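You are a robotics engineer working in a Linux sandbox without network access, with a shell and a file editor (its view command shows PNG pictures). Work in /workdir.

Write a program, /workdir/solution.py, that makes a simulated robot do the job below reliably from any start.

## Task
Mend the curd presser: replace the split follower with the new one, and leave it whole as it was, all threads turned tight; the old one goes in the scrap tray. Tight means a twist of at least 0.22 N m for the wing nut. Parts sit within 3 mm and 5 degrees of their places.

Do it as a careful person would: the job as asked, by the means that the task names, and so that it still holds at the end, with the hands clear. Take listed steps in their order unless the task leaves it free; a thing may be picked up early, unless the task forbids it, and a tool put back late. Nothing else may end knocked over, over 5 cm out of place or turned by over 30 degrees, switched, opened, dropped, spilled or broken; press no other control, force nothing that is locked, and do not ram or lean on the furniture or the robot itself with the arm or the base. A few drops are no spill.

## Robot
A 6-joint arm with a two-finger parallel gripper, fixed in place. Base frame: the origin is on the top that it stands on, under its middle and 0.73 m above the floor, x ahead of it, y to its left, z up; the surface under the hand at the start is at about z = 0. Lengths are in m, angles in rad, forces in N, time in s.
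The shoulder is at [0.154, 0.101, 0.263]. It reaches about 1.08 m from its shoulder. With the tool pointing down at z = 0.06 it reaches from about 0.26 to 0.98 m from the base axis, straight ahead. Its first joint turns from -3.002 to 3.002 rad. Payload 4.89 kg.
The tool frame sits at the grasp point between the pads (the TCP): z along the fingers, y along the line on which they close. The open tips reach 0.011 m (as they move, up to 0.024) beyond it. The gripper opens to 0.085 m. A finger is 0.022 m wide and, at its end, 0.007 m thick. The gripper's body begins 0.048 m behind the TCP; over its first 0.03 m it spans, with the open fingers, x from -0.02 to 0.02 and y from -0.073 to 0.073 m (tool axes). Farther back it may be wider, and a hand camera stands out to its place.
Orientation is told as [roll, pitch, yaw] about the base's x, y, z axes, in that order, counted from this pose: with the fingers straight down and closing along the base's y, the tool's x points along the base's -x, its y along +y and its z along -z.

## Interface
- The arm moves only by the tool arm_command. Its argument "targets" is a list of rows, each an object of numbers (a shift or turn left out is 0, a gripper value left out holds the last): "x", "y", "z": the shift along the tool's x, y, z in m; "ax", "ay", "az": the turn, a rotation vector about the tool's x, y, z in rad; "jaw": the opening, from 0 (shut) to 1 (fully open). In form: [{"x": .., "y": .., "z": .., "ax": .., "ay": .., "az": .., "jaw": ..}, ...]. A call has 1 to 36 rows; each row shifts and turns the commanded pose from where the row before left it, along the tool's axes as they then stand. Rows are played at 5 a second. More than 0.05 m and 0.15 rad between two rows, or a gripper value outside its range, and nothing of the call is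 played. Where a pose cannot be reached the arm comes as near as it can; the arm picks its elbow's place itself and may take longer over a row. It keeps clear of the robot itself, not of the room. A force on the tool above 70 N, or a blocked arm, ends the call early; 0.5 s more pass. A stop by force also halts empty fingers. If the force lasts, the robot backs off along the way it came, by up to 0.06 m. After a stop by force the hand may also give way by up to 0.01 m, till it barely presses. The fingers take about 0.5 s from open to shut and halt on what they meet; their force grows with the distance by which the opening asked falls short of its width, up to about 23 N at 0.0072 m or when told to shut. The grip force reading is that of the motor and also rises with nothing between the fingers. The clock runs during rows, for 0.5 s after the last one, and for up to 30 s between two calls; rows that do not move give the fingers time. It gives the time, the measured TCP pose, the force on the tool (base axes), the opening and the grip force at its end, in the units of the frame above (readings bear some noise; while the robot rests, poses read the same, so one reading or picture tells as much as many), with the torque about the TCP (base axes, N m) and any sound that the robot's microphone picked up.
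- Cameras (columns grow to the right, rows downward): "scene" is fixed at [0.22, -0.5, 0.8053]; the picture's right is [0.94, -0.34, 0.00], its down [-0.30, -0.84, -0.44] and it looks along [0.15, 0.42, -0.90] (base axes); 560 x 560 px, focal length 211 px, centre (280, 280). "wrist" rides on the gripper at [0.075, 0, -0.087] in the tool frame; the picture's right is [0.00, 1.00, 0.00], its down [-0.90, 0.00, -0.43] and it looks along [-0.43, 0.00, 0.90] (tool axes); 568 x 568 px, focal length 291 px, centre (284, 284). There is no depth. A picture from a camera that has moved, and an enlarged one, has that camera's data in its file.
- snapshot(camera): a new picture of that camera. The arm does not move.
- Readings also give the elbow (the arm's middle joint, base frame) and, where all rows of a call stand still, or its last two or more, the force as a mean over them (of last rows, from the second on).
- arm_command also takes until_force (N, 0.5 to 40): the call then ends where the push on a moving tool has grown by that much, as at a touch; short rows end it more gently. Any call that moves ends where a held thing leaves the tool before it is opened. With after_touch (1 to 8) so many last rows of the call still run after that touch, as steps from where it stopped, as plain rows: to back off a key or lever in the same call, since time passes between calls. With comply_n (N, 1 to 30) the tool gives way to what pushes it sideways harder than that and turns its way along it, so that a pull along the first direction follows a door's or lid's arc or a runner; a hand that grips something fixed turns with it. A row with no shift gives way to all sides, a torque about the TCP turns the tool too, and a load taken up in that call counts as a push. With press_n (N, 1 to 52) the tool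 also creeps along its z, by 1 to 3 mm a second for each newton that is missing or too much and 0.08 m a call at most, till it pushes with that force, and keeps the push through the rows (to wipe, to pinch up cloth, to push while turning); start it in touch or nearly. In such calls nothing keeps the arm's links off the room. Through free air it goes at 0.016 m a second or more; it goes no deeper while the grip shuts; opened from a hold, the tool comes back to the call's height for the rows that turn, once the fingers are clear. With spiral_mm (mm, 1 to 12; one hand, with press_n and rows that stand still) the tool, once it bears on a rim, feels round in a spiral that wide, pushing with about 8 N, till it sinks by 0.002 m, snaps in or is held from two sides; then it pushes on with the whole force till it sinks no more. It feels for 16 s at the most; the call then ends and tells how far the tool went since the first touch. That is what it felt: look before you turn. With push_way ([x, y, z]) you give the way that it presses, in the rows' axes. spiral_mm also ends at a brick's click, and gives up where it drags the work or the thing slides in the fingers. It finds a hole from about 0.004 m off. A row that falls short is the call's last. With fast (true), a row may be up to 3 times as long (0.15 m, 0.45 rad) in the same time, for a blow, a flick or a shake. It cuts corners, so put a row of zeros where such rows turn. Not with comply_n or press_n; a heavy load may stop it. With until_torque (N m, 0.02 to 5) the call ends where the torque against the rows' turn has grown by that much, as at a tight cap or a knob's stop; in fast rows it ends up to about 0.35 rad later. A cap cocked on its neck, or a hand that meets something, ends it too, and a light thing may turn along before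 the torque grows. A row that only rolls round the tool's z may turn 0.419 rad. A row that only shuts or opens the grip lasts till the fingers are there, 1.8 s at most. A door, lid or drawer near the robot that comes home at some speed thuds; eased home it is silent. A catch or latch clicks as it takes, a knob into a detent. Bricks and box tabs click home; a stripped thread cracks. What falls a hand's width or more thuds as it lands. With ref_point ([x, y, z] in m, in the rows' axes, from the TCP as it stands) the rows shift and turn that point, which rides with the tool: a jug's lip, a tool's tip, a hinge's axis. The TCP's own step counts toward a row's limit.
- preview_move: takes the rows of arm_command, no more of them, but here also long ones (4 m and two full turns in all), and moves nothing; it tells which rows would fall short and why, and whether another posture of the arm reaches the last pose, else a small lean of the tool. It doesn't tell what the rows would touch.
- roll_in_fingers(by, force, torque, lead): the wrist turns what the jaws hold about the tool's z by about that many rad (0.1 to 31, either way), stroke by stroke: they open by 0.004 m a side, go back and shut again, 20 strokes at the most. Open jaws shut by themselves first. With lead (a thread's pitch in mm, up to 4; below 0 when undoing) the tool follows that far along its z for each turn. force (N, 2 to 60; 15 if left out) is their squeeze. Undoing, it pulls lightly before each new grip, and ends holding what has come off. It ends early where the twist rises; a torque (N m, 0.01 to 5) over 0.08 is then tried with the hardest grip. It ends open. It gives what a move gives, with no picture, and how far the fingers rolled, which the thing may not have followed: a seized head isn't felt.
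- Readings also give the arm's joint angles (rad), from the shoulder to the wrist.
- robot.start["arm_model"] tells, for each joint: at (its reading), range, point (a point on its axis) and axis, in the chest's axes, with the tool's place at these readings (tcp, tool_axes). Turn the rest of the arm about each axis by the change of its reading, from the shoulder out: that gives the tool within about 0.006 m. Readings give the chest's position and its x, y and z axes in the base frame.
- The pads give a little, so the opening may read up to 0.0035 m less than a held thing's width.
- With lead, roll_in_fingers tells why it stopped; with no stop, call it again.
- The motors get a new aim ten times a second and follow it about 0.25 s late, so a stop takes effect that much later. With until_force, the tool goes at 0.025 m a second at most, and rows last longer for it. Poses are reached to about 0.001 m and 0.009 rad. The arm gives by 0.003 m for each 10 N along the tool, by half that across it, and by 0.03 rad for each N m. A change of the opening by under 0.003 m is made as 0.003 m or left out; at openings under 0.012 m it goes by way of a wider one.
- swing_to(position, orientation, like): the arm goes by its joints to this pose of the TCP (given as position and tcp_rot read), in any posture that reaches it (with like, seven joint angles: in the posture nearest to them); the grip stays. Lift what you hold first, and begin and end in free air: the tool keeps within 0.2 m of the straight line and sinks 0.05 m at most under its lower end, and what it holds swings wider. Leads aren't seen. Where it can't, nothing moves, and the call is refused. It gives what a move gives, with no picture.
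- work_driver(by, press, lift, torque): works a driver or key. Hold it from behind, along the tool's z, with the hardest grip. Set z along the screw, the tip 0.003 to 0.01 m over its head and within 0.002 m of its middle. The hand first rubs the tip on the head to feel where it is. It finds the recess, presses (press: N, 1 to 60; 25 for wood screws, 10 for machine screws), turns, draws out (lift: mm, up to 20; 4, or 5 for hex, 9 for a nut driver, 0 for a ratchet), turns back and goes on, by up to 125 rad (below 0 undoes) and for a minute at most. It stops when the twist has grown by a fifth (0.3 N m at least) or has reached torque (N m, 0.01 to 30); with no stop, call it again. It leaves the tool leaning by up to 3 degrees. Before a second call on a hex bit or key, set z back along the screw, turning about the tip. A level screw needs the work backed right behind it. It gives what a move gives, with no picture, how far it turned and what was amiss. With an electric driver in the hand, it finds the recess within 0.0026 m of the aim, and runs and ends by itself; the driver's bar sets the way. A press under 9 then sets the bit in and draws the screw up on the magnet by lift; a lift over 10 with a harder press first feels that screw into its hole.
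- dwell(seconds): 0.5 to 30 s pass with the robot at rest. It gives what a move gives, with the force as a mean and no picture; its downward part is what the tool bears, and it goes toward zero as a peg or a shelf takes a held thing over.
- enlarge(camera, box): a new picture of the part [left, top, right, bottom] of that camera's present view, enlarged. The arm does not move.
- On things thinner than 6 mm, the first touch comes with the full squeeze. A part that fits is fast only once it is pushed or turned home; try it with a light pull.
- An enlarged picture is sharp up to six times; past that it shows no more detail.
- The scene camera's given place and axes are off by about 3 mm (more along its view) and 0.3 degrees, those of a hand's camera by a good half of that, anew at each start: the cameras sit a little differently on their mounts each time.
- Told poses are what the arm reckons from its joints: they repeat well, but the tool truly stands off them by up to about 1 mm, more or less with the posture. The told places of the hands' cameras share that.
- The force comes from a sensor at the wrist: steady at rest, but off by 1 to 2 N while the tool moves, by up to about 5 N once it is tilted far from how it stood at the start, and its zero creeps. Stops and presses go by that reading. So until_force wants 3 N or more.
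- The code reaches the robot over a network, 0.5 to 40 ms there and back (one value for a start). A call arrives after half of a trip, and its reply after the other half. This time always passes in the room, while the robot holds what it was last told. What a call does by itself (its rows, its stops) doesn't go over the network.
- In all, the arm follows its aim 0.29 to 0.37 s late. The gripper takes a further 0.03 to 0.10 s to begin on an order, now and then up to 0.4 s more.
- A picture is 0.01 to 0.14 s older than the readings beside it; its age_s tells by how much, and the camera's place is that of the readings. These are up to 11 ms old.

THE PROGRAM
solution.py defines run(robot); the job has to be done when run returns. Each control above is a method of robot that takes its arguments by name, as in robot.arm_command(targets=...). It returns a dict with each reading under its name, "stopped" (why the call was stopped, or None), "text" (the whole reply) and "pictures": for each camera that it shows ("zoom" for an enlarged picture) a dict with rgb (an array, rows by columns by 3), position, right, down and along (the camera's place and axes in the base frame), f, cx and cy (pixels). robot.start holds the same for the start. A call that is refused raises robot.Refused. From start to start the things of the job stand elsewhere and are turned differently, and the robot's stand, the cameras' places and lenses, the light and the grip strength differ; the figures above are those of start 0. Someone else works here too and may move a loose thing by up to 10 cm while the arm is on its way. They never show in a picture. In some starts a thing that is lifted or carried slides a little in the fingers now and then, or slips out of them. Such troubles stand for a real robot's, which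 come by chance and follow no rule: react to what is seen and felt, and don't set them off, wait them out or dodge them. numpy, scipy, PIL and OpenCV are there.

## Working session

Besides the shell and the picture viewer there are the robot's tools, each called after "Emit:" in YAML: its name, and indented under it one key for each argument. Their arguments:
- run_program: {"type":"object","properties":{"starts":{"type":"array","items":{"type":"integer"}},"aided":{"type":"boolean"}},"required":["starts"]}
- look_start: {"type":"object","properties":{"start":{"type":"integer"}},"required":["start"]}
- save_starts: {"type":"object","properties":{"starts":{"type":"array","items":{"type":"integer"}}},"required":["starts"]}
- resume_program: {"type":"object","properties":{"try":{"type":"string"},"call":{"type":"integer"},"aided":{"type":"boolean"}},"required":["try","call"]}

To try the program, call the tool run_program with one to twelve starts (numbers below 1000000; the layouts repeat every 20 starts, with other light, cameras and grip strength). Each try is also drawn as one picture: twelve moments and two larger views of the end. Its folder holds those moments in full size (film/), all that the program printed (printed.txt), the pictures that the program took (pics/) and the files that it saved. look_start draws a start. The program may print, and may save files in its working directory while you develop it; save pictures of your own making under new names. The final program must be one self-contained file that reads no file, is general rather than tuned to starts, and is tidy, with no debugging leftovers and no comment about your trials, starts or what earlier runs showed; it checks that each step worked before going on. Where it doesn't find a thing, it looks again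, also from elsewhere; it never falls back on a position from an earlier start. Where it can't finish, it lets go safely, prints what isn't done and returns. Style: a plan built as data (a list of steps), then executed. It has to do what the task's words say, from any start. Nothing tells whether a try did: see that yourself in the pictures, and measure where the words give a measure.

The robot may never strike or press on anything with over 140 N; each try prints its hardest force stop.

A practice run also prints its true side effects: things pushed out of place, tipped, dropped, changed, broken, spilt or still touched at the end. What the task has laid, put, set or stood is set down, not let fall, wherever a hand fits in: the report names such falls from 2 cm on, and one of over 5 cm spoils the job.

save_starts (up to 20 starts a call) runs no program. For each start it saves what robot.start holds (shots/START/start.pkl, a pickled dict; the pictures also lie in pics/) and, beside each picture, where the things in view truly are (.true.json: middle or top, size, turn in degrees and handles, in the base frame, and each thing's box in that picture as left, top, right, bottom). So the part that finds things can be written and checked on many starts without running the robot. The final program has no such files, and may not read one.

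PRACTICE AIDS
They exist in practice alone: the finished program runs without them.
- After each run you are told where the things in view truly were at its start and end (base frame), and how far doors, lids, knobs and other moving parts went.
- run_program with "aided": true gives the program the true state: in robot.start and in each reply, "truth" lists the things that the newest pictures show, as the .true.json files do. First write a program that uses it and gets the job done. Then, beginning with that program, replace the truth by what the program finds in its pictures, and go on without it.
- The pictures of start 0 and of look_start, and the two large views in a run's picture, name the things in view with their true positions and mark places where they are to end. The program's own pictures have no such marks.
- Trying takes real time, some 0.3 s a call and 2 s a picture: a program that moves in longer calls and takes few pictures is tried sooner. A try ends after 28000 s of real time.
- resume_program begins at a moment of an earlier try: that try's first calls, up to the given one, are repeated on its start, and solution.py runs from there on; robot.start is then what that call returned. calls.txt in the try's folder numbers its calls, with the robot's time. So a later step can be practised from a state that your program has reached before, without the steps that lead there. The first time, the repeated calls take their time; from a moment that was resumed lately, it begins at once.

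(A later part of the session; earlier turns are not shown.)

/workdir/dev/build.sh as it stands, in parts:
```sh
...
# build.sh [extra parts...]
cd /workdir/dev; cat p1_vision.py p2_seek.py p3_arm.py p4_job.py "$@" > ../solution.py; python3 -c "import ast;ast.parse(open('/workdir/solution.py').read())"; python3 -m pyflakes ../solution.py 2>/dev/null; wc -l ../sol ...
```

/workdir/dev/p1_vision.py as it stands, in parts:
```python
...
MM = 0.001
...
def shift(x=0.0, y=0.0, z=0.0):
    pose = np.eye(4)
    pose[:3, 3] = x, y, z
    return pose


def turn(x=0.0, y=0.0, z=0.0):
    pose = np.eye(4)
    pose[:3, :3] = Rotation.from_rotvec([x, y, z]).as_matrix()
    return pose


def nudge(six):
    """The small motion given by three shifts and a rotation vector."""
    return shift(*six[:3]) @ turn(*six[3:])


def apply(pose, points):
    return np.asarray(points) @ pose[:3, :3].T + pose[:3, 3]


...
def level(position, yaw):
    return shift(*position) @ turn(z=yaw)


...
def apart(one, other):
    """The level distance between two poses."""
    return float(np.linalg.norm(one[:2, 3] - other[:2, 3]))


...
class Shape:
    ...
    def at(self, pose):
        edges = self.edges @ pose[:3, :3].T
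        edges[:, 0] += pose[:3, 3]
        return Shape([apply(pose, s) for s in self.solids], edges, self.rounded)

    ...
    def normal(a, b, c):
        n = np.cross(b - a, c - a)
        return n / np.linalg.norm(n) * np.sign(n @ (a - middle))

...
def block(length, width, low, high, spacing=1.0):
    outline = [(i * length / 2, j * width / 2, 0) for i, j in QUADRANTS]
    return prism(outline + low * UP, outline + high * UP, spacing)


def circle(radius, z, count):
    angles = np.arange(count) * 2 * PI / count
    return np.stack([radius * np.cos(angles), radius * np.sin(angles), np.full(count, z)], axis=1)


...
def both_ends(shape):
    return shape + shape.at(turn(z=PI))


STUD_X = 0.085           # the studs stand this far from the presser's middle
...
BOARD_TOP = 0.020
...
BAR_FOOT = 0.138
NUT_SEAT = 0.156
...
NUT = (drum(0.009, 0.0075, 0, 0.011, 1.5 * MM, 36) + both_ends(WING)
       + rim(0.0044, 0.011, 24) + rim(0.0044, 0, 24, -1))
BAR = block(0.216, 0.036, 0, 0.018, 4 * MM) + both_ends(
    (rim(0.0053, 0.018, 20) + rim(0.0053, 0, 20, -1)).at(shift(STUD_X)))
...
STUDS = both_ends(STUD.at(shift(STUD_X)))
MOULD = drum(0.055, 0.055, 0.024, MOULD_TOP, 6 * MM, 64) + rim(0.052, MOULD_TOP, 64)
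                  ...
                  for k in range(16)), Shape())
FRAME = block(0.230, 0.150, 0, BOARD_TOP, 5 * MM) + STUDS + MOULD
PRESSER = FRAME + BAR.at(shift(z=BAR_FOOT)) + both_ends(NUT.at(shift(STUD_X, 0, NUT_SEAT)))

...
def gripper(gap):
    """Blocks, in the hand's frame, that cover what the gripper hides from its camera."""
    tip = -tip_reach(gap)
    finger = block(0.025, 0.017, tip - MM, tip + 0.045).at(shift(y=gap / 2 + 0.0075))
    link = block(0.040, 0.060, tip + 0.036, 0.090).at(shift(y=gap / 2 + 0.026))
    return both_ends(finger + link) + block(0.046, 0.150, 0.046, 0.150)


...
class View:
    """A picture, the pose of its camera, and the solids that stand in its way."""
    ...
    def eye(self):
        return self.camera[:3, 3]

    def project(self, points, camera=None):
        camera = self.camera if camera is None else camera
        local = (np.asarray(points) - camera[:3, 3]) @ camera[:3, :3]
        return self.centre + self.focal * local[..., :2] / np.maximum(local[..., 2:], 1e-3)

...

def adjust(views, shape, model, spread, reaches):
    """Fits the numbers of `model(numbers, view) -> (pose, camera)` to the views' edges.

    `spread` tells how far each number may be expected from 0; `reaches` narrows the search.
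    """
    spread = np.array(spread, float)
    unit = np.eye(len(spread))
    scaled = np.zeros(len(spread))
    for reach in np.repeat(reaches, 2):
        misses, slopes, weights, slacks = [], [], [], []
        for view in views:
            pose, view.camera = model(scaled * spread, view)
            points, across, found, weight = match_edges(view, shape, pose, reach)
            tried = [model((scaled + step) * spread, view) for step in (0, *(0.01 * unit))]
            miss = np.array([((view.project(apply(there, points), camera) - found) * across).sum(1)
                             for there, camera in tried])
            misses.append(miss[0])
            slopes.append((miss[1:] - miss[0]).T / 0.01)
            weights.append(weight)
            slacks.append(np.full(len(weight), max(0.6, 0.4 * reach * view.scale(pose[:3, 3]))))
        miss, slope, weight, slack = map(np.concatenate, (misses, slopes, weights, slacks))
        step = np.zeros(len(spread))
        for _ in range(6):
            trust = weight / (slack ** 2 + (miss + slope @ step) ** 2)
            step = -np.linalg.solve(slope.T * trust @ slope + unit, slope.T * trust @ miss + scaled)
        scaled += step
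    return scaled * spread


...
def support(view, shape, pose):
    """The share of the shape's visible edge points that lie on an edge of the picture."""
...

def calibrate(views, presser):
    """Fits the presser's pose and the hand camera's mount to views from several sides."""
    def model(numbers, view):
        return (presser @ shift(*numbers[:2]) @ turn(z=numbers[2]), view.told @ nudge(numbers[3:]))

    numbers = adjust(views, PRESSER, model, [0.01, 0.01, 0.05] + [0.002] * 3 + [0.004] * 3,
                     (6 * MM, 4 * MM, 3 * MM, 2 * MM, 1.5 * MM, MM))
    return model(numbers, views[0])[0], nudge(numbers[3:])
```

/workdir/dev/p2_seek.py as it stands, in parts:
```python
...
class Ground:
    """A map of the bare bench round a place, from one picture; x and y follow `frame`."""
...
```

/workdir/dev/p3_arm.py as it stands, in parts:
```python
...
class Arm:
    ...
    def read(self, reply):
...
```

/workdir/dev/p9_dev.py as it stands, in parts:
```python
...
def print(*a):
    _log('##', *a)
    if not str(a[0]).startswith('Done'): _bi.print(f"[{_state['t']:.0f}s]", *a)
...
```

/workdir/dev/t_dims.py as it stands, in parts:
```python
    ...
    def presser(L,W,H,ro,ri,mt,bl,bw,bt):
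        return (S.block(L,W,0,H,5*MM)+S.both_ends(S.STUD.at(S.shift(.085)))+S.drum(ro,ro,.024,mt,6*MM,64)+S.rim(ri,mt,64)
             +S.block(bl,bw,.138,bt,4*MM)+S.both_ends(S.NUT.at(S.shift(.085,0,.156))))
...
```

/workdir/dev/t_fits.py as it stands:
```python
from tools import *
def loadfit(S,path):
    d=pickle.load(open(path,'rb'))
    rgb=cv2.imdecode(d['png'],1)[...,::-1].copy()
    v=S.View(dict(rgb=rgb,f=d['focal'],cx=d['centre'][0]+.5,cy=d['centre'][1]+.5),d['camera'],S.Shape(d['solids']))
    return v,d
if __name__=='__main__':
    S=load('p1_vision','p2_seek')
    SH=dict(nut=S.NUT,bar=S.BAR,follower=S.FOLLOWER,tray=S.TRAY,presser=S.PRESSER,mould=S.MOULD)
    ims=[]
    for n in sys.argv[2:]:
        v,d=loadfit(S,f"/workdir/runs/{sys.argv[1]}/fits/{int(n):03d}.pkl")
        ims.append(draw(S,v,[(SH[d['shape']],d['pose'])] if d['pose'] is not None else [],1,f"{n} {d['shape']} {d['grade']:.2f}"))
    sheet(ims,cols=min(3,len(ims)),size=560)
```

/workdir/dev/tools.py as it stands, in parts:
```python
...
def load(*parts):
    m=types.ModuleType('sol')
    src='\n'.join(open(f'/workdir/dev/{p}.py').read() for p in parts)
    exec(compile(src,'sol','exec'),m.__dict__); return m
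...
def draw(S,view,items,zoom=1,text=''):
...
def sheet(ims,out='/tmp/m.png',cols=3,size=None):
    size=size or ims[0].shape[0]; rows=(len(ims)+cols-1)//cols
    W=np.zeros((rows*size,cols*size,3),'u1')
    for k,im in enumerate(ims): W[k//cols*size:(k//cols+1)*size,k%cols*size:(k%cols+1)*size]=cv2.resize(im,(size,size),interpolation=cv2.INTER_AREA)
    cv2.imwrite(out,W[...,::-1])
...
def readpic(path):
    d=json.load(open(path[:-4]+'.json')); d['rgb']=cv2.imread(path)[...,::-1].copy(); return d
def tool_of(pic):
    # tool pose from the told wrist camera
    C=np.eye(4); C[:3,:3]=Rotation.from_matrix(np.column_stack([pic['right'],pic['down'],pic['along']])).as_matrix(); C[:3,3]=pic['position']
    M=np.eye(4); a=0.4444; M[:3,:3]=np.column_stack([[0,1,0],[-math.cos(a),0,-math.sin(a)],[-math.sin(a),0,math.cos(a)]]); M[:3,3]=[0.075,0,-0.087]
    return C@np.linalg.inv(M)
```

```bash
cd /workdir; for s in 5 17 6 9 1 3; do echo == $s; grep -E "inhand" runs/014_start$s/log.txt | sed -E 's/ +FIT([0-9]+) (\w+) \S+ (s[0-9.]+) .*inhand(\([^)]*\)).*/\1 \2 \3 \4/' | tr '\n' ';'; echo; done; grep -n "" runs/014_start17/log.txt | sed -n '366,372p;416,432p' | cut -c1-190
```

```text
== 5
9 nut s0.77 (0.0 0.1 -25.2 y-8.1 p0.2 r1.1);15 nut s0.98 (0.4 -0.1 -25.5 y-0.2 p-0.1 r0.0);18 bar s0.88 (0.2 -0.2 -25.4 y-0.2 p0.1 r0.0);23 follower s0.78 (0.3 -0.3 -63.1 y0.0 p-0.1 r-0.2);28 follower s0.76 (0.3 -0.0 -63.0 y-0.0 p-0.9 r0.1);32 bar s0.92 (0.3 -0.0 -28.8 y0.0 p0.0 r0.2);38 nut s0.99 (0.5 -0.2 -25.3 y0.0 p0.1 r-0.1);
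== 17
9 nut s0.99 (0.2 0.0 -25.4 y-0.3 p-0.1 r-0.0);15 nut s0.98 (0.4 0.0 -26.0 y-0.2 p-0.0 r0.1);18 bar s0.89 (0.3 -0.3 -24.7 y-0.0 p-0.5 r0.0);23 follower s0.79 (0.4 -0.0 -62.9 y0.0 p-0.7 r-0.2);34 follower s0.69 (0.3 -0.1 -63.5 y-0.0 p-1.2 r0.0);38 bar s0.91 (0.1 0.1 -27.3 y0.3 p0.7 r0.0);42 nut s0.96 (0.1 -0.0 -26.7 y-0.1 p-0.3 r-0.0);48 nut s1.00 (0.2 -0.0 -26.9 y-0.0 p-0.0 r0.0);
== 6
9 nut s1.00 (0.4 -0.0 -25.7 y-0.0 p-0.1 r-0.2);15 nut s0.98 (0.2 -0.1 -26.1 y0.1 p-0.5 r-0.2);18 bar s0.89 (0.4 -0.2 -24.9 y-0.1 p-0.3 r0.0);23 follower s0.82 (0.4 -0.2 -63.3 y0.0 p-0.7 r-0.3);28 follower s0.80 (0.1 -0.1 -63.1 y0.0 p-1.2 r-0.1);32 bar s0.87 (-1.2 0.2 -26.4 y-0.1 p-0.3 r0.2);36 nut s0.98 (-0.2 -0.0 -26.4 y-0.1 p-0.2 r0.0);45 nut s0.98 (0.4 -0.0 -25.7 y-0.2 p-0.2 r-0.1);
== 9
9 nut s0.97 (-0.1 -0.0 -25.5 y-0.2 p-0.4 r0.0);15 nut s0.97 (-0.1 -0.0 -25.8 y-0.3 p-0.4 r0.1);18 bar s0.85 (0.6 -0.2 -25.6 y-0.5 p-0.3 r0.0);23 follower s0.77 (0.5 -0.3 -63.9 y0.0 p-0.6 r-0.4);28 follower s0.72 (0.7 -0.0 -62.9 y0.0 p-1.2 r-0.2);32 bar s0.83 (-1.3 0.1 -27.5 y-0.2 p-0.2 r0.1);36 nut s0.98 (0.4 -0.0 -26.5 y-0.3 p-0.3 r-0.1);42 nut s0.98 (-0.1 -0.0 -26.3 y-0.6 p-0.4 r0.0);
== 1
9 nut s0.98 (0.6 -0.0 -25.9 y-0.2 p-0.4 r0.1);15 nut s0.97 (0.6 -0.0 -25.4 y0.5 p-0.3 r-0.1);
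== 3
10 nut s0.99 (-0.4 0.0 -23.9 y0.1 p-1.1 r-0.1);17 nut s0.98 (-1.4 -0.0 -23.9 y0.1 p-0.6 r-0.4);20 bar s0.91 (0.3 -0.2 -22.6 y-0.1 p-0.7 r-0.0);25 follower s0.75 (-0.6 0.2 -62.9 y0.0 p2.0 r0.3);
366:331 t422.2 grasp.settle.move n1 p 152.4 -815.8 94.6 r 2 4 -1618 j7 -0.00 F[-0.2, 0.6, -0.1] Tz0.0 g64.3  
367:332 t423.1 grasp.settle.move n1 p 152.5 -816.6 95.6 r 2 4 -1618 j7 -0.01 F[-0.2, 0.6, -0.2] Tz-0.01 g64.3  
368:333 t425.6 take.grasp.feel n9{'until_force': 6} p 152.3 -816.4 63.1 r 2 4 -1618 j7 -0.01 F[-0.3, 0.5, -0.3] Tz-0.01 g64.3  
369:334 t426.4 grasp.settle.move n1 p 152.3 -816.5 63.2 r 2 4 -1618 j7 -0.01 F[-0.2, 0.6, -0.3] Tz-0.02 g64.3  
370:335 t428.2 take.grasp.jaws n1 p 152.4 -816.5 63.4 r 2 4 -1618 j7 -0.01 F[0.2, 0.8, 2.5] Tz0.0 g35.8  
371:336 t429.6 carry.take.feel n4{'until_force': 9} p 152.6 -816.4 73.1 r 2 4 -1618 j7 -0.01 F[-0.3, 0.9, -1.4] Tz-0.01 g35.8  
372:337 t432.1 travel.rise.move n8 p 152.5 -816.2 260.4 r 2 4 -1618 j7 -0.01 F[-0.2, 1.0, -0.7] Tz-0.02 g0.0 stopped in row 8: the held thing left the tool; the commanded pose is now the mea
416:372 t471.2 grasp.settle.move n1 p 152.4 -818.0 95.4 r 2 2 -1627 j7 0.00 F[-0.5, 0.8, 0.2] Tz0.01 g64.3  
417:373 t473.7 take.grasp.feel n9{'until_force': 6} p 152.6 -817.2 63.5 r 2 2 -1627 j7 0.01 F[-0.1, 0.8, 0.1] Tz-0.01 g64.3  
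418:374 t474.6 grasp.settle.move n1 p 152.6 -817.3 63.6 r 2 2 -1627 j7 0.01 F[-0.2, 0.9, 0.1] Tz0.0 g64.3  
419:375 t475.6 take.grasp.jaws n1 p 152.7 -817.4 63.8 r 0 2 -1627 j7 0.01 F[0.4, 1.4, 1.4] Tz-0.03 g35.5  
420:376 t477.1 carry.take.feel n4{'until_force': 9} p 152.8 -817.2 73.0 r 2 2 -1627 j7 0.01 F[-0.1, 0.6, -1.5] Tz-0.01 g35.5  
421:377 t479.4 travel.rise.move n8 p 152.6 -817.1 260.7 r 2 2 -1627 j7 0.01 F[-0.2, 0.8, -1.8] Tz0.0 g35.5  
422:378 preview_move lower.travel.reaches every row is in reach
423:379 t482.3 lower.travel.move n11 p 199.8 -569.5 260.8 r 0 2 -1569 j7 0.01 F[-0.2, 0.3, -1.4] Tz0.0 g35.5  
424:380 t483.7 lower.travel.move n4 p 200.1 -570.1 177.3 r 0 2 -1569 j7 0.01 F[-0.3, 0.7, -1.2] Tz0.01 g35.5  
425:381 t484.8 check_hold.look.pause n0 p 200.0 -570.1 177.4 r 0 2 -1569 j7 0.01 F[-0.3, 0.7, -1.5] Tz0.01 g35.5  
426:382 enlarge check_hold.look.picture 
427:   FIT34 follower lower.check_hold.best_fit s0.69 of5 (199.9 -570.2 113.9 y-89.9 p-1.1 r0.0) inhand(0.3 -0.1 -63.5 y-0.0 p-1.2 r0.0) TRUE [200, -570] z114 y-35.0 t0
428:383 t485.7 lower.settle.move n1 p 199.7 -571.3 168.2 r -2 23 -1569 j7 0.01 F[-0.5, 0.8, -1.1] Tz0.0 g35.5  
429:384 t491.1 carry.lower.feel n27{'until_force': 4} p 200.2 -570.5 136.1 r -2 23 -1569 j7 0.01 F[-0.3, 0.8, -1.4] Tz0.0 g35.5 stopped in row 24: the force on the tool changed by as much as
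430:385 t492.1 lower.feel.pause n0 p 200.3 -570.6 136.4 r -2 21 -1569 j7 0.01 F[-0.3, 0.7, -1.6] Tz0.0 g35.5  
431:386 t493.2 carry.release.jaws n1 p 200.3 -570.6 136.4 r -2 21 -1569 j7 0.01 F[-0.1, 0.5, -0.4] Tz0.0 g63.7  
432:387 t494.1 install.carry.move n1 p 200.1 -570.5 167.2 r -2 21 -1569 j7 0.01 F[-0.2, 0.7, -0.9] Tz0.0 g63.7  
```

View /workdir/runs/014_start17/film.png

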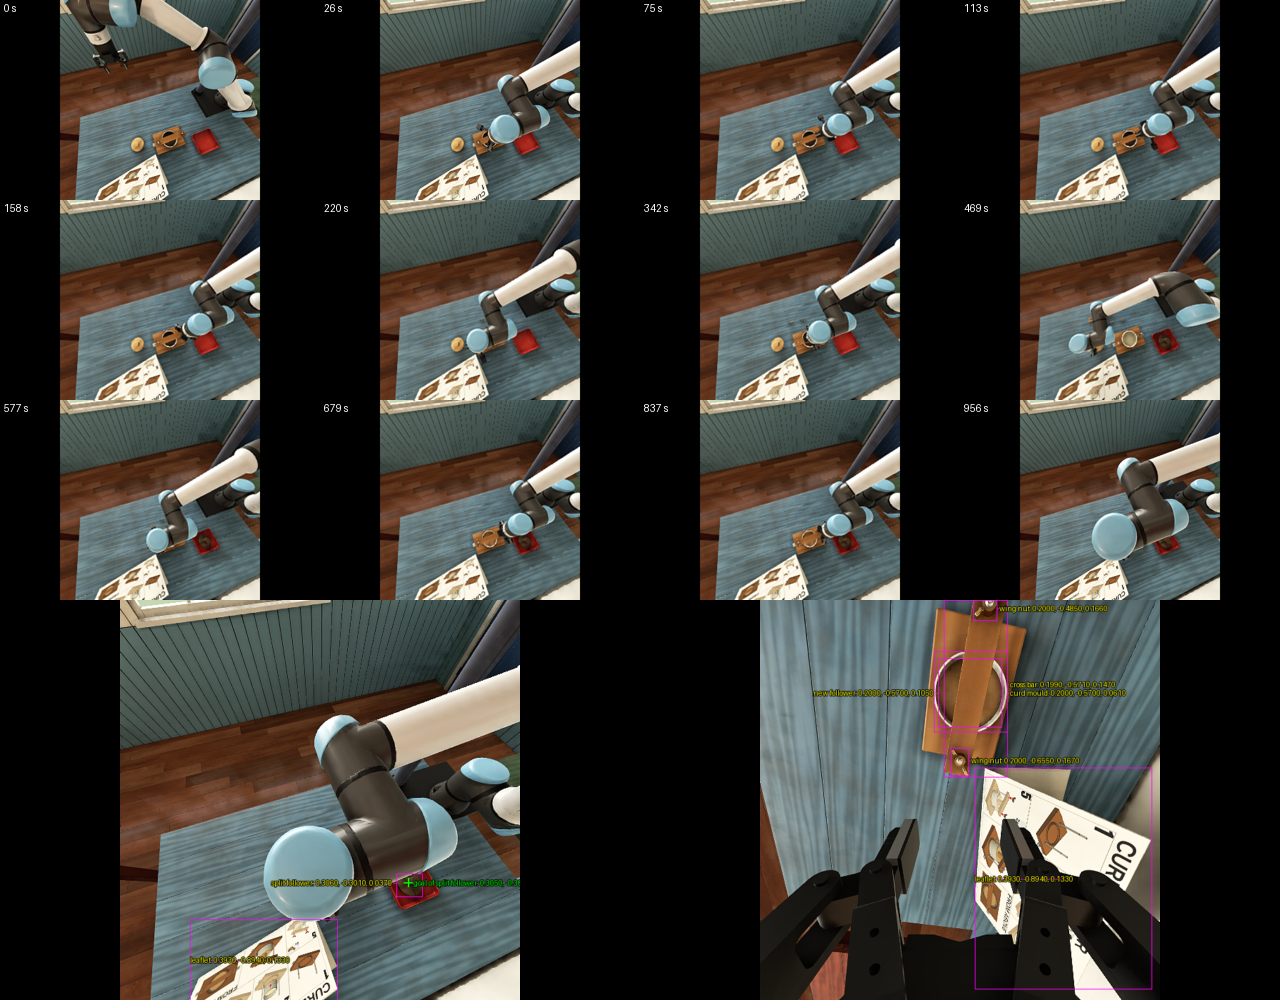

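```bash
cd /workdir/dev; cat > t_show.py <<'EOF'
from t_fits import *
S=load('p1_vision','p2_seek')
SH=dict(nut=S.NUT,bar=S.BAR,follower=S.FOLLOWER,tray=S.TRAY,presser=S.PRESSER,mould=S.MOULD)
ims=[]
for a in sys.argv[1:]:
    r,rest=a.split('/'); s,n=rest.split('#')
    v,d=loadfit(S,f"/workdir/runs/{r}_start{s}/fits/{int(n):03d}.pkl")
    ims.append(draw(S,v,[(SH[d['shape']],d['pose'])] if d['pose'] is not None else [],1,f"{a} {d['shape']} {d['grade']:.2f}"))
sheet(ims,cols=min(3,len(ims)),size=560)
EOF
python3 t_show.py 014/3#27 014/3#1 014/17#35 014/17#33 014/17#34 014/5#45; grep CAL ../runs/014_*/log.txt; python3 -c "
import pickle;d=pickle.load(open('/workdir/shots/3/start.pkl','rb'));print(d['arm_model'])"
```

```text
../runs/014_start1/log.txt:   CAL (249.5 -470.0 0.0 y90.0 p0.0 r0.0) corr (-0.0 -3.0 1.0 y-0.2 p0.0 r-0.1) [0.79, 0.8, 0.86, 0.82]
../runs/014_start17/log.txt:   CAL (199.8 -570.1 0.0 y90.1 p0.0 r0.0) corr (-0.2 0.6 2.2 y0.0 p0.1 r-0.2) [0.76, 0.81, 0.83, 0.81]
../runs/014_start3/log.txt:   CAL (249.9 -420.8 0.0 y90.1 p0.0 r0.0) corr (0.0 -1.0 0.3 y0.0 p-0.0 r-0.5) [0.7, 0.66, 0.62, 0.69]
../runs/014_start5/log.txt:   CAL (299.3 -519.8 0.0 y90.0 p0.0 r0.0) corr (-0.8 0.6 0.4 y-0.0 p0.0 r-0.0) [0.89, 0.89, 0.87, 0.86]
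../runs/014_start6/log.txt:   CAL (569.7 200.0 0.0 y0.0 p0.0 r0.0) corr (-1.8 -0.4 1.6 y0.0 p-0.1 r-0.0) [0.87, 0.88, 0.85, 0.85]
../runs/014_start9/log.txt:   CAL (250.0 -520.2 0.0 y89.9 p0.0 r0.0) corr (-1.8 -0.5 2.3 y0.1 p0.1 r-0.3) [0.81, 0.84, 0.74, 0.8]
{'at': [-1.14878, -0.10053, 0.0, 1.68738, 1.58633, 1.57184, -1.1486], 'range': [[-2.96706, 2.96706], [-1.65806, 1.95477], [0.0, 0.0], [0.03491, 2.86234], [-1.15192, 4.76475], [-2.96706, 2.96706], [-3.05433, 3.05433]], 'point': [[0.06, 0.0, 0.0], [0.1859, 0.0565, 0.0], [0.1859, 0.0565, 0.0], [0.0489, 0.0418, 0.4229], [0.2095, -0.3158, 0.4166], [0.3253, -0.2637, 0.4166], [0.3662, -0.355, 0.3166]], 'axis': [[0.0, 0.0, 1.0], [0.9123, 0.4096, 0.0], [0.0, 0.0, 0.0], [0.9123, 0.4096, 0.0], [-0.9123, -0.4096, 0.0], [-0.4096, 0.9123, 0.0003], [-0.0011, -0.0001, -1.0]], 'slides': [False, False, False, False, False, False, False], 'tcp': [0.366, -0.355, 0.1746], 'tool_axes': [[-1.0, 0.0001, 0.0011], [0.0001, 1.0, -0.0001], [-0.0011, -0.0001, -1.0]]}
```

View /tmp/m.png

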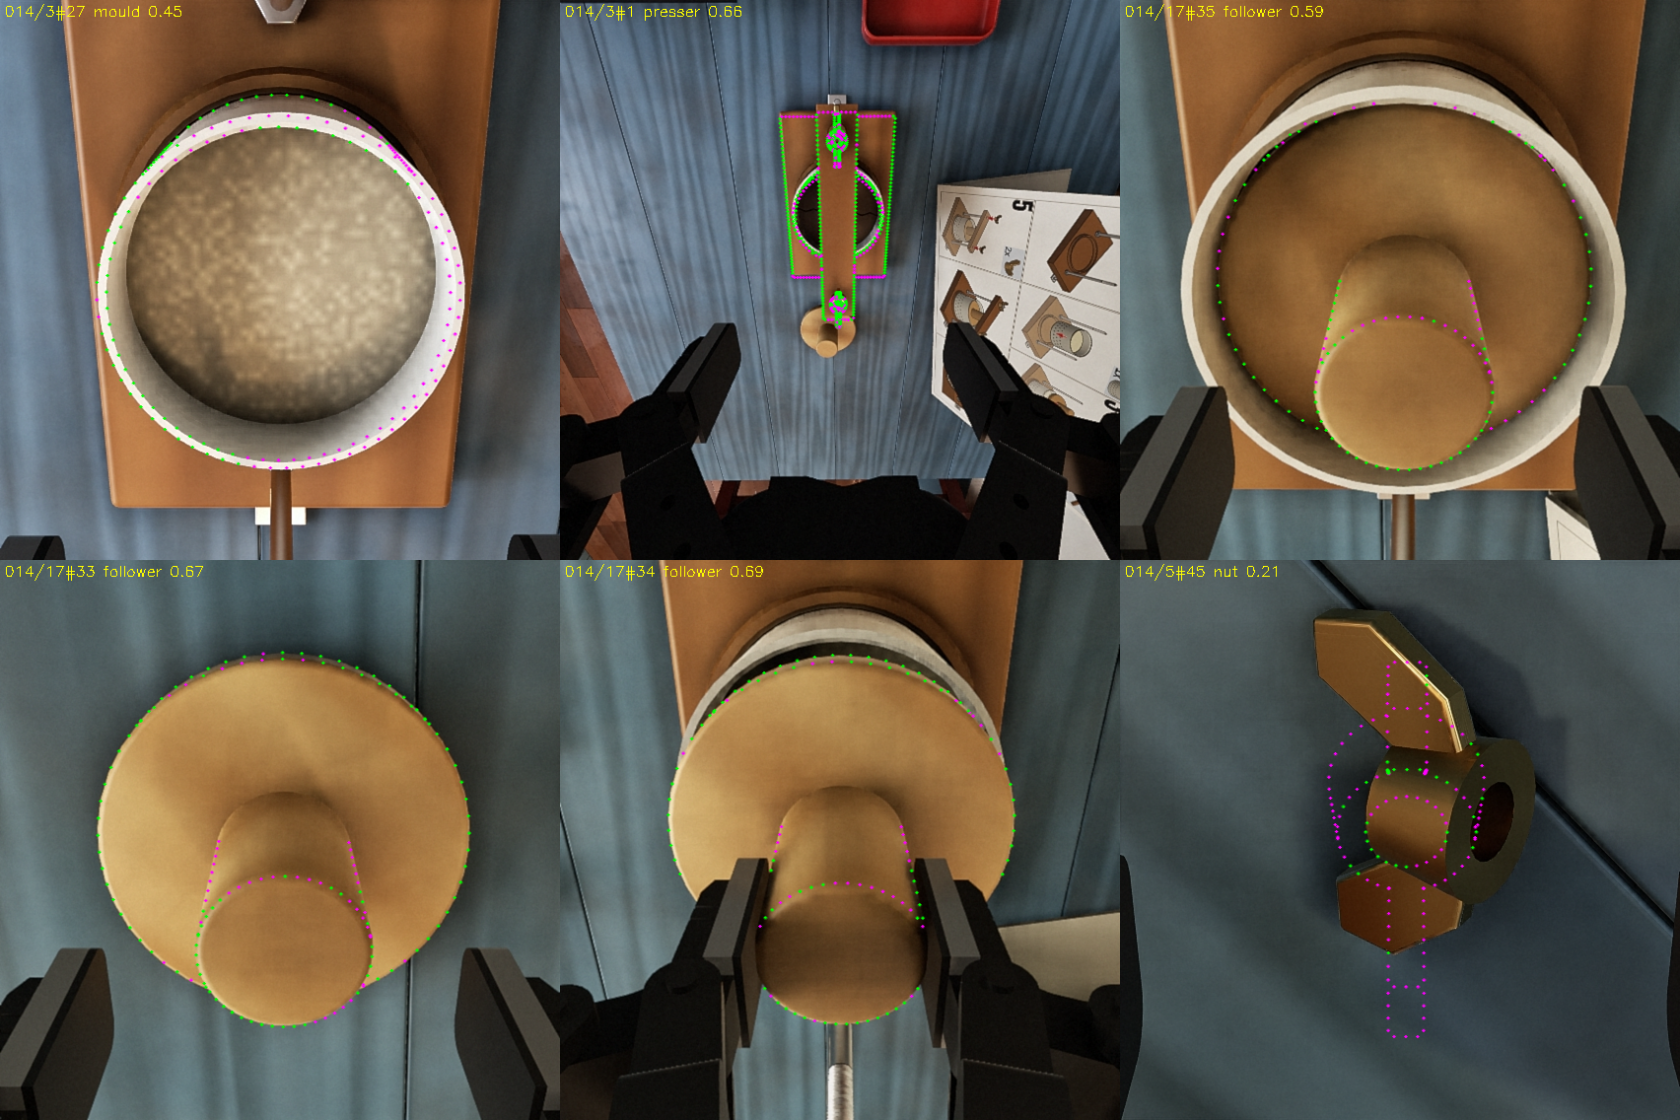

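```bash
cd /workdir/dev; ls ../runs/014_start3/pics | head -24; ls ../runs/014_start3/pics | wc -l; cat ../runs/014_start3/pics/$(ls ../runs/014_start3/pics | grep json | sed -n 5p); head -22 ../runs/014_start3/log.txt | cut -c1-140
```

```text
000_scene.json
000_scene.png
000_wrist.json
000_wrist.png
006_wrist.json
006_wrist.png
010_wrist.json
010_wrist.png
014_wrist.json
014_wrist.png
017_wrist.json
017_wrist.png
021_wrist.json
021_wrist.png
022_scene.json
022_scene.png
023_scene.json
023_scene.png
030_zoom.json
030_zoom.png
040_zoom.json
040_zoom.png
096_zoom.json
096_zoom.png
72
{"position": [0.2949, -0.3657, 0.3472], "right": [0.7918, -0.6109, -0.0002], "down": [-0.5525, -0.7161, 0.4266], "along": [-0.2608, -0.3376, -0.9044], "f": 291.0, "cx": 284.0, "cy": 284.0, "age_s": 0.027}1 t0.9 survey.jaws n1 p 365.9 -354.9 437.5 r 0 2 0 j7 -1.15 F[0.0, 0.1, 0.0] Tz0.01 g85.3  
2 preview_move measure_presser.travel.reaches every row is in reach
3 t5.6 measure_presser.travel.move n12 p 251.7 -416.7 359.8 r 4 3 -1574 j7 0.14 F[0.0, -0.4, 0.1] Tz0.01 g85.3  
4 t6.6 measure_presser.look.pause n0 p 251.8 -416.8 359.9 r 2 3 -1573 j7 0.13 F[0.2, -0.2, -0.4] Tz0.01 g85.3  
5 snapshot measure_presser.look.picture 
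   FIT1 presser measure_presser.sight.best_fit s0.66 of3 (249.3 -424.6 0.0 y90.1 p0.0 r0.0)  
6 t10.8 measure_presser.travel.move n16 p 249.4 -424.2 260.1 r -1 2 2480 j7 2.36 F[0.5, -0.2, -0.1] Tz0.01 g85.3  
7 t11.8 measure_presser.look.pause n0 p 249.4 -424.2 260.3 r 0 2 2482 j7 2.36 F[0.5, 0.0, -0.1] Tz0.02 g85.3  
8 snapshot measure_presser.look.picture 
9 t14.9 measure_presser.travel.move n12 p 249.6 -424.2 260.0 r 0 4 -2225 j7 0.78 F[0.6, 0.0, 0.1] Tz0.01 g85.3  
10 t16.0 measure_presser.look.pause n0 p 249.6 -424.2 260.0 r 0 4 -2229 j7 0.78 F[0.2, -0.1, 0.1] Tz0.01 g85.3  
11 snapshot measure_presser.look.picture 
12 t19.1 measure_presser.travel.move n12 p 249.2 -424.7 260.3 r 3 -2 -656 j7 -0.79 F[0.4, -0.2, -0.9] Tz0.0 g85.3  
13 t20.1 measure_presser.look.pause n0 p 249.2 -424.7 260.3 r 3 -1 -660 j7 -0.79 F[0.2, 0.1, -0.7] Tz0.01 g85.3  
14 snapshot measure_presser.look.picture 
15 t23.2 measure_presser.travel.move n12 p 249.4 -424.6 259.9 r 2 -2 909 j7 -2.35 F[1.0, -0.8, 0.4] Tz0.0 g85.3  
16 t24.2 measure_presser.look.pause n0 p 249.4 -424.6 259.9 r 2 -2 908 j7 -2.35 F[1.0, -0.8, 0.1] Tz0.0 g85.3  
17 snapshot measure_presser.look.picture 
   CAL (249.9 -420.8 0.0 y90.1 p0.0 r0.0) corr (0.0 -1.0 0.3 y0.0 p-0.0 r-0.5) [0.7, 0.66, 0.62, 0.69]
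18 snapshot survey.scene 
   FIT2 tray survey.sight.best_fit none of 0
   FIT3 tray survey.sight.best_fit s0.82 of1 (354.0 -145.5 0.0 y90.1 p0.0 r0.0)  TRUE [355, -150] z0 y-90.0 t0
```

```bash
cd /workdir/dev; cat > t_cal3.py <<'EOF'
from tools import *
import re
S=load('p1_vision','p2_seek')
def calviews(run):
    d=f'/workdir/runs/{run}/pics/'
    fs=sorted(glob.glob(d+'*_wrist.png'))[2:6]
    p0=readpic(d+'000_wrist.png')
    vs=[]
    for f in fs:
        pic=readpic(f); hand=tool_of(pic)@np.diag([-1.,1,-1,1])
        vs.append(S.View(pic,None,S.gripper(0.085).at(hand)))
    L=open(f'/workdir/runs/{run}/log.txt').read()
    m=re.search(r'FIT\d+ presser.*?\((\S+) (\S+) \S+ y(\S+)',L)
    return vs,S.level((float(m[1])/1e3,float(m[2])/1e3,0),math.radians(float(m[3])))
def show(c): return np.r_[c[:3,3]*1e3,np.degrees(Rotation.from_matrix(c[:3,:3]).as_rotvec())]
if __name__=='__main__':
  for run in sys.argv[1:]:
    vs,pose=calviews(run)
    base=[v.told.copy() for v in vs]
    for dz in (0,-3,3,6):
        for v,b in zip(vs,base): v.told=b@S.shift(z=dz*1e-3)
        t=time.time(); p,c=S.calibrate(vs,pose); c=S.shift(z=dz*1e-3)@c
        for v,b in zip(vs,base): v.camera=b@c
        print(run,dz,p[:2,3]*1e3,show(c),np.array([S.support(v,S.PRESSER,p) for v in vs]),round(time.time()-t,1))
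        if dz==0: sheet([draw(S,v,[(S.PRESSER,p)],2)[:800,168:968] for v in vs[:2]],cols=2,size=800)
EOF
python3 t_cal3.py 014_start17 014_start1 014_start3
```

```text
014_start17 0 [ 200.16 -570.51] [-0.17  1.28  2.18 -0.1   0.05  0.03] [0.77 0.8  0.82 0.81] 0.4
014_start17 -3 [ 200.32 -569.4 ] [-1.77  1.58 -0.87 -0.16  0.47  0.26] [0.64 0.6  0.66 0.58] 0.4
014_start17 3 [ 200.16 -570.51] [-0.17  1.29  2.18 -0.1   0.05  0.03] [0.77 0.8  0.82 0.81] 0.4
014_start17 6 [ 200.16 -570.51] [-0.18  1.28  2.19 -0.1   0.05  0.03] [0.77 0.79 0.82 0.81] 0.4
014_start1 0 [ 249.93 -470.6 ] [-0.62 -2.31  1.14 -0.09  0.14 -0.17] [0.76 0.81 0.85 0.82] 0.4
014_start1 -3 [ 249.94 -470.6 ] [-0.62 -2.31  1.13 -0.09  0.14 -0.17] [0.76 0.81 0.86 0.82] 0.4
014_start1 3 [ 249.93 -470.6 ] [-0.62 -2.31  1.14 -0.09  0.14 -0.17] [0.77 0.81 0.85 0.82] 0.4
014_start1 6 [ 249.94 -470.6 ] [-0.62 -2.31  1.15 -0.09  0.14 -0.17] [0.77 0.81 0.85 0.82] 0.4
014_start3 0 [ 249.52 -422.03] [-2.92 -0.13 -1.43 -0.32  0.59  0.38] [0.75 0.64 0.62 0.66] 0.4
014_start3 -3 [ 249.63 -422.99] [-1.27  2.08 -3.7   0.22  0.14  0.1 ] [0.68 0.62 0.6  0.67] 0.4
014_start3 3 [ 249.43 -420.48] [-0.99  0.21  2.24 -0.14  0.08  0.11] [0.86 0.85 0.83 0.87] 0.4
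014_start3 6 [ 249.43 -420.48] [-0.98  0.21  2.24 -0.14  0.08  0.11] [0.86 0.84 0.83 0.87] 0.4
```

View /tmp/m.png

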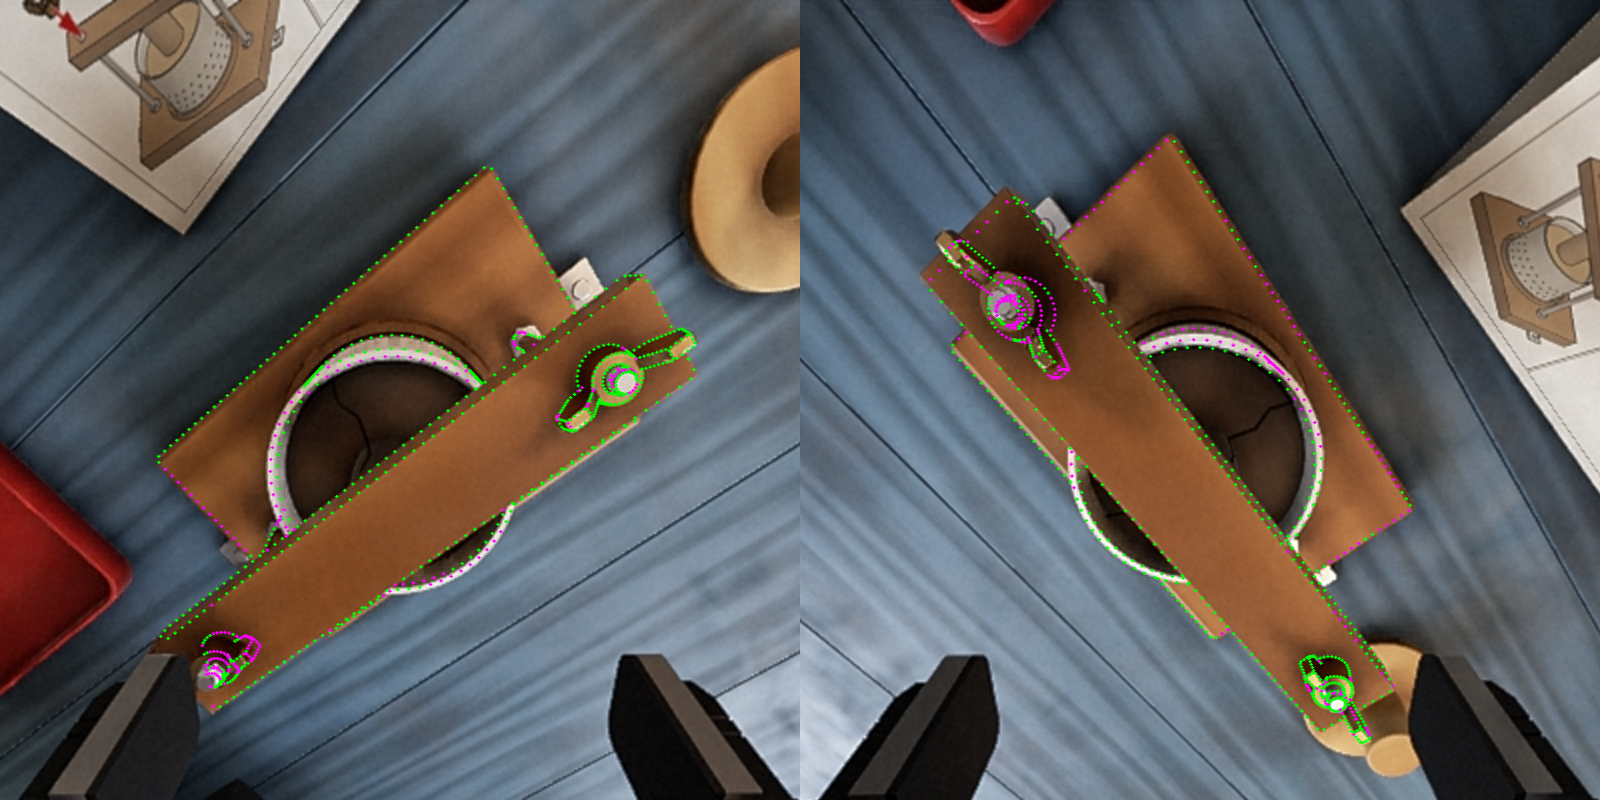

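```bash
cd /workdir/dev; python3 - <<'EOF'
p=open('p1_vision.py').read()
p=p.replace("def adjust(views, shape, model, spread, reaches):","def adjust(views, shape, model, spread, reaches, start=0.0):")
p=p.replace("    scaled = np.zeros(len(spread))\n","    scaled = start / np.where(spread > 0, spread, np.inf)\n")
a=p.index("def calibrate(views, presser):")
p=p[:a]+'''def calibrate(views, presser):
    """Fits the presser's pose and the hand camera's mount to views from several sides.

    Gives the fit's support, the pose and the mount's correction.
    """
    def model(numbers, view):
        return (presser @ shift(*numbers[:2]) @ turn(z=numbers[2]), view.told @ nudge(numbers[3:]))

    def grade(numbers):
        for view in views:
            pose, view.camera = model(numbers, view)
        return np.mean([support(view, PRESSER, pose) for view in views])

    spread = [0.01, 0.01, 0.05, 2 * MM, 2 * MM, 3 * MM, 0.004, 0.004, 0.004]
    best = np.zeros(len(spread))
    for number in (5, 0, 4, 3, 1, 5):
        starts = [best + step * np.eye(len(spread))[number] for step in (-3 * MM, 3 * MM)]
        rough = [adjust(views, BOARD + BAR.at(shift(z=BAR_FOOT)), model, spread,
                        (8 * MM, 5 * MM, 3 * MM), start) for start in starts]
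        fine = [adjust(views, PRESSER, model, spread, (3 * MM, 2 * MM, 1.5 * MM, MM), start)
                for start in rough]
        best = max([best] + fine, key=grade)
    return grade(best), model(best, views[0])[0], nudge(best[3:])
'''
p=p.replace("FRAME = block(0.230, 0.150, 0, BOARD_TOP, 5 * MM) + STUDS + MOULD\nPRESSER = FRAME + BAR.at(shift(z=BAR_FOOT)) + both_ends(NUT.at(shift(STUD_X, 0, NUT_SEAT)))",
"BOARD = block(0.230, 0.150, 0, BOARD_TOP, 5 * MM)\nPRESSER = (BOARD + STUDS + MOULD + BAR.at(shift(z=BAR_FOOT))\n           + both_ends(NUT.at(shift(STUD_X, 0, NUT_SEAT))))")
p=p.replace('''        rough = [adjust(views, BOARD + BAR.at(shift(z=BAR_FOOT)), model''','''        rough = [adjust(views, bare, model''').replace('''    best = np.zeros(len(spread))
    for number''','''    bare = BOARD + MOULD + BAR.at(shift(z=BAR_FOOT))
    best = np.zeros(len(spread))
    for number''')
open('p1_vision.py','w').write(p)
EOF
cat > t_cal4.py <<'EOF'
from t_cal3 import *
rng=np.random.default_rng(int(sys.argv[1]))
for run in sys.argv[2:]:
    vs,pose=calviews(run)
    g,p,c=S.calibrate(vs,pose)
    true=[v.told@c for v in vs]
    out=[]
    for k in range(6):
        e=S.nudge(rng.normal(size=6)*[.002,.002,.003,.004,.004,.004])
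        for v,b in zip(vs,true): v.told=b@e
        t=time.time(); g2,p2,c2=S.calibrate(vs,p@S.shift(*rng.normal(size=2)*.004)@S.turn(z=rng.normal()*.01))
        out.append(f"{g2:.2f}/{S.apart(p,p2)*1e3:.1f}/{np.linalg.norm((e@c2)[:3,3])*1e3:.1f}")
    print(run,round(g,2),p[:2,3]*1e3,show(c),*out,round(time.time()-t,1))
EOF
(OMP_NUM_THREADS=1 python3 t_cal4.py 1 014_start17 014_start1 014_start3 &  OMP_NUM_THREADS=1 python3 t_cal4.py 2 014_start5 014_start6 014_start9; wait)
```

```text
014_start5 0.87 [ 299.28 -518.3 ] [ 0.1   0.46  0.43 -0.12  0.14  0.05] 0.87/0.0/0.0 0.87/0.0/0.2 0.87/0.0/0.0 0.87/0.0/0.2 0.87/0.0/0.4 0.87/0.0/0.1 4.5
014_start6 0.86 [569.68 200.53] [-1.13  0.18  1.54  0.11 -0.07 -0.01] 0.86/0.0/0.2 0.86/0.0/0.6 0.86/0.0/0.5 0.86/0.0/0.2 0.86/0.0/0.1 0.86/0.0/0.0 4.2
014_start9 0.8 [ 250.21 -519.02] [-0.98 -0.08  2.21 -0.28  0.09  0.06] 0.80/0.0/0.5 0.80/0.0/0.0 0.80/0.0/0.2 0.80/0.0/0.1 0.80/0.0/0.2 0.80/0.0/0.0 3.9
014_start17 0.8 [ 200.16 -570.51] [-0.17  1.28  2.18 -0.1   0.05  0.03] 0.80/0.0/0.0 0.80/0.0/0.1 0.80/0.0/0.0 0.80/0.0/0.0 0.80/0.0/0.0 0.80/0.0/0.0 4.6
014_start1 0.81 [ 249.94 -470.6 ] [-0.62 -2.31  1.14 -0.09  0.14 -0.17] 0.81/0.0/0.2 0.81/0.0/0.9 0.81/0.0/0.7 0.81/0.0/0.5 0.81/0.0/1.0 0.81/0.0/0.1 4.3
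014_start3 0.85 [ 249.43 -420.48] [-0.99  0.21  2.24 -0.14  0.08  0.11] 0.85/0.0/0.4 0.85/0.0/0.3 0.85/0.0/0.2 0.85/0.0/0.1 0.85/0.0/0.3 0.85/0.0/0.6 3.8
```

```bash
cd /workdir/dev; cat > /tmp/t.py <<'EOF'
import sys; sys.path.insert(0,'/workdir/dev')
from t_cal3 import *
for run in ('014_start5','014_start9'):
    d=f'/workdir/runs/{run}/'
    for f in sorted(glob.glob(d+'pics/*_wrist.png'))[:7]:
        h=tool_of(readpic(f))@np.diag([-1.,1,-1,1]); print(f[-14:],h[:3,3]*1e3,Rotation.from_matrix(h[:3,:3]).as_euler('xyz')*1e3)
    print(''.join([l[l.index(' p '):l.index(' j7')]+'\n' for l in open(d+'log.txt') if 'look.pause' in l][:5]))
EOF
python3 /tmp/t.py
```

```text
/000_wrist.png [ 577.41 -222.12  399.6 ] [ 2.25 -0.06 -1.58]
/006_wrist.png [ 310.5  -523.77  359.39] [    1.53     1.46 -1571.28]
/010_wrist.png [ 301.31 -517.38  260.26] [  -4.58   -4.76 2552.69]
/014_wrist.png [ 301.28 -517.34  259.26] [   -2.41     0.49 -2156.7 ]
/017_wrist.png [ 300.95 -517.51  259.91] [   5.11   -1.48 -583.28]
/021_wrist.png [ 301.05 -517.44  259.77] [ -1.19  -6.28 981.93]
/118_wrist.png [ 299.74 -518.41  359.51] [    5.2     -0.12 -1565.68]
 p 310.6 -524.8 359.6 r 2 0 -1571
 p 301.2 -518.6 260.1 r -2 -4 2553
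 p 301.4 -518.4 259.6 r -2 -2 -2156
 p 301.2 -518.6 260.0 r 3 -2 -583
 p 301.1 -518.5 259.6 r -2 -4 982

/000_wrist.png [-197.04 -749.65  363.55] [ 0.82 -0.64 -2.91]
/006_wrist.png [ 252.   -524.19  359.98] [   -0.43    -1.05 -1574.26]
/010_wrist.png [ 251.25 -517.67  259.79] [  -4.44    0.11 2465.42]
/014_wrist.png [ 250.91 -517.38  259.67] [   -1.92     1.69 -2248.96]
/017_wrist.png [ 250.95 -517.35  259.34] [   1.59    0.85 -675.63]
/021_wrist.png [ 251.4  -517.38  259.92] [  1.9  -1.6 892.8]
/119_wrist.png [ 250.31 -519.15  359.06] [    3.71     0.59 -1570.9 ]
 p 251.7 -525.1 360.1 r 0 -2 -1572
 p 251.0 -518.5 259.7 r -3 1 2468
 p 251.0 -518.4 259.5 r -2 2 -2246
 p 251.0 -518.3 259.3 r 0 0 -674
 p 251.0 -518.4 259.8 r 2 0 894
```

```bash
cd /workdir/dev; cat > t_ground.py <<'EOF'
from tools import *
import re
S=load('p1_vision','p2_seek')
ims=[]
for run in sys.argv[1:]:
    d=f'/workdir/runs/{run}/'
    L=open(d+'log.txt').read()
    m=re.search(r'CAL \((\S+) (\S+) \S+ y(\S+)',L); P=S.level((float(m[1])/1e3,float(m[2])/1e3,0),0 if abs(float(m[3]))<5 else -math.pi/2)
    fs=[f for f in sorted(glob.glob(d+'pics/*_wrist.png')) if 0.43<json.load(open(f[:-4]+'.json'))['position'][2]<0.52]
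    for f in (fs[-2:] if run.endswith('t1') else fs[-1:]):
        pic=readpic(f); hand=tool_of(pic)@np.diag([-1.,1,-1,1]); v=S.View(pic,None,S.gripper(0.051).at(hand))
        g=S.Ground(v,P,0.5); im=pic['rgb'].copy()
        px=v.project(S.apply(P,g.cells[::2,::2][g.bare[::2,::2]]))
        for p in px: cv2.circle(im,(int(p[0]),int(p[1])),0,(0,255,0),-1)
        ims.append(im)
sheet(ims,cols=3,size=568)
EOF
python3 t_ground.py 014_start1 014_start3 014_start6 014_start9 014_start17
```

```text
(no output)
```

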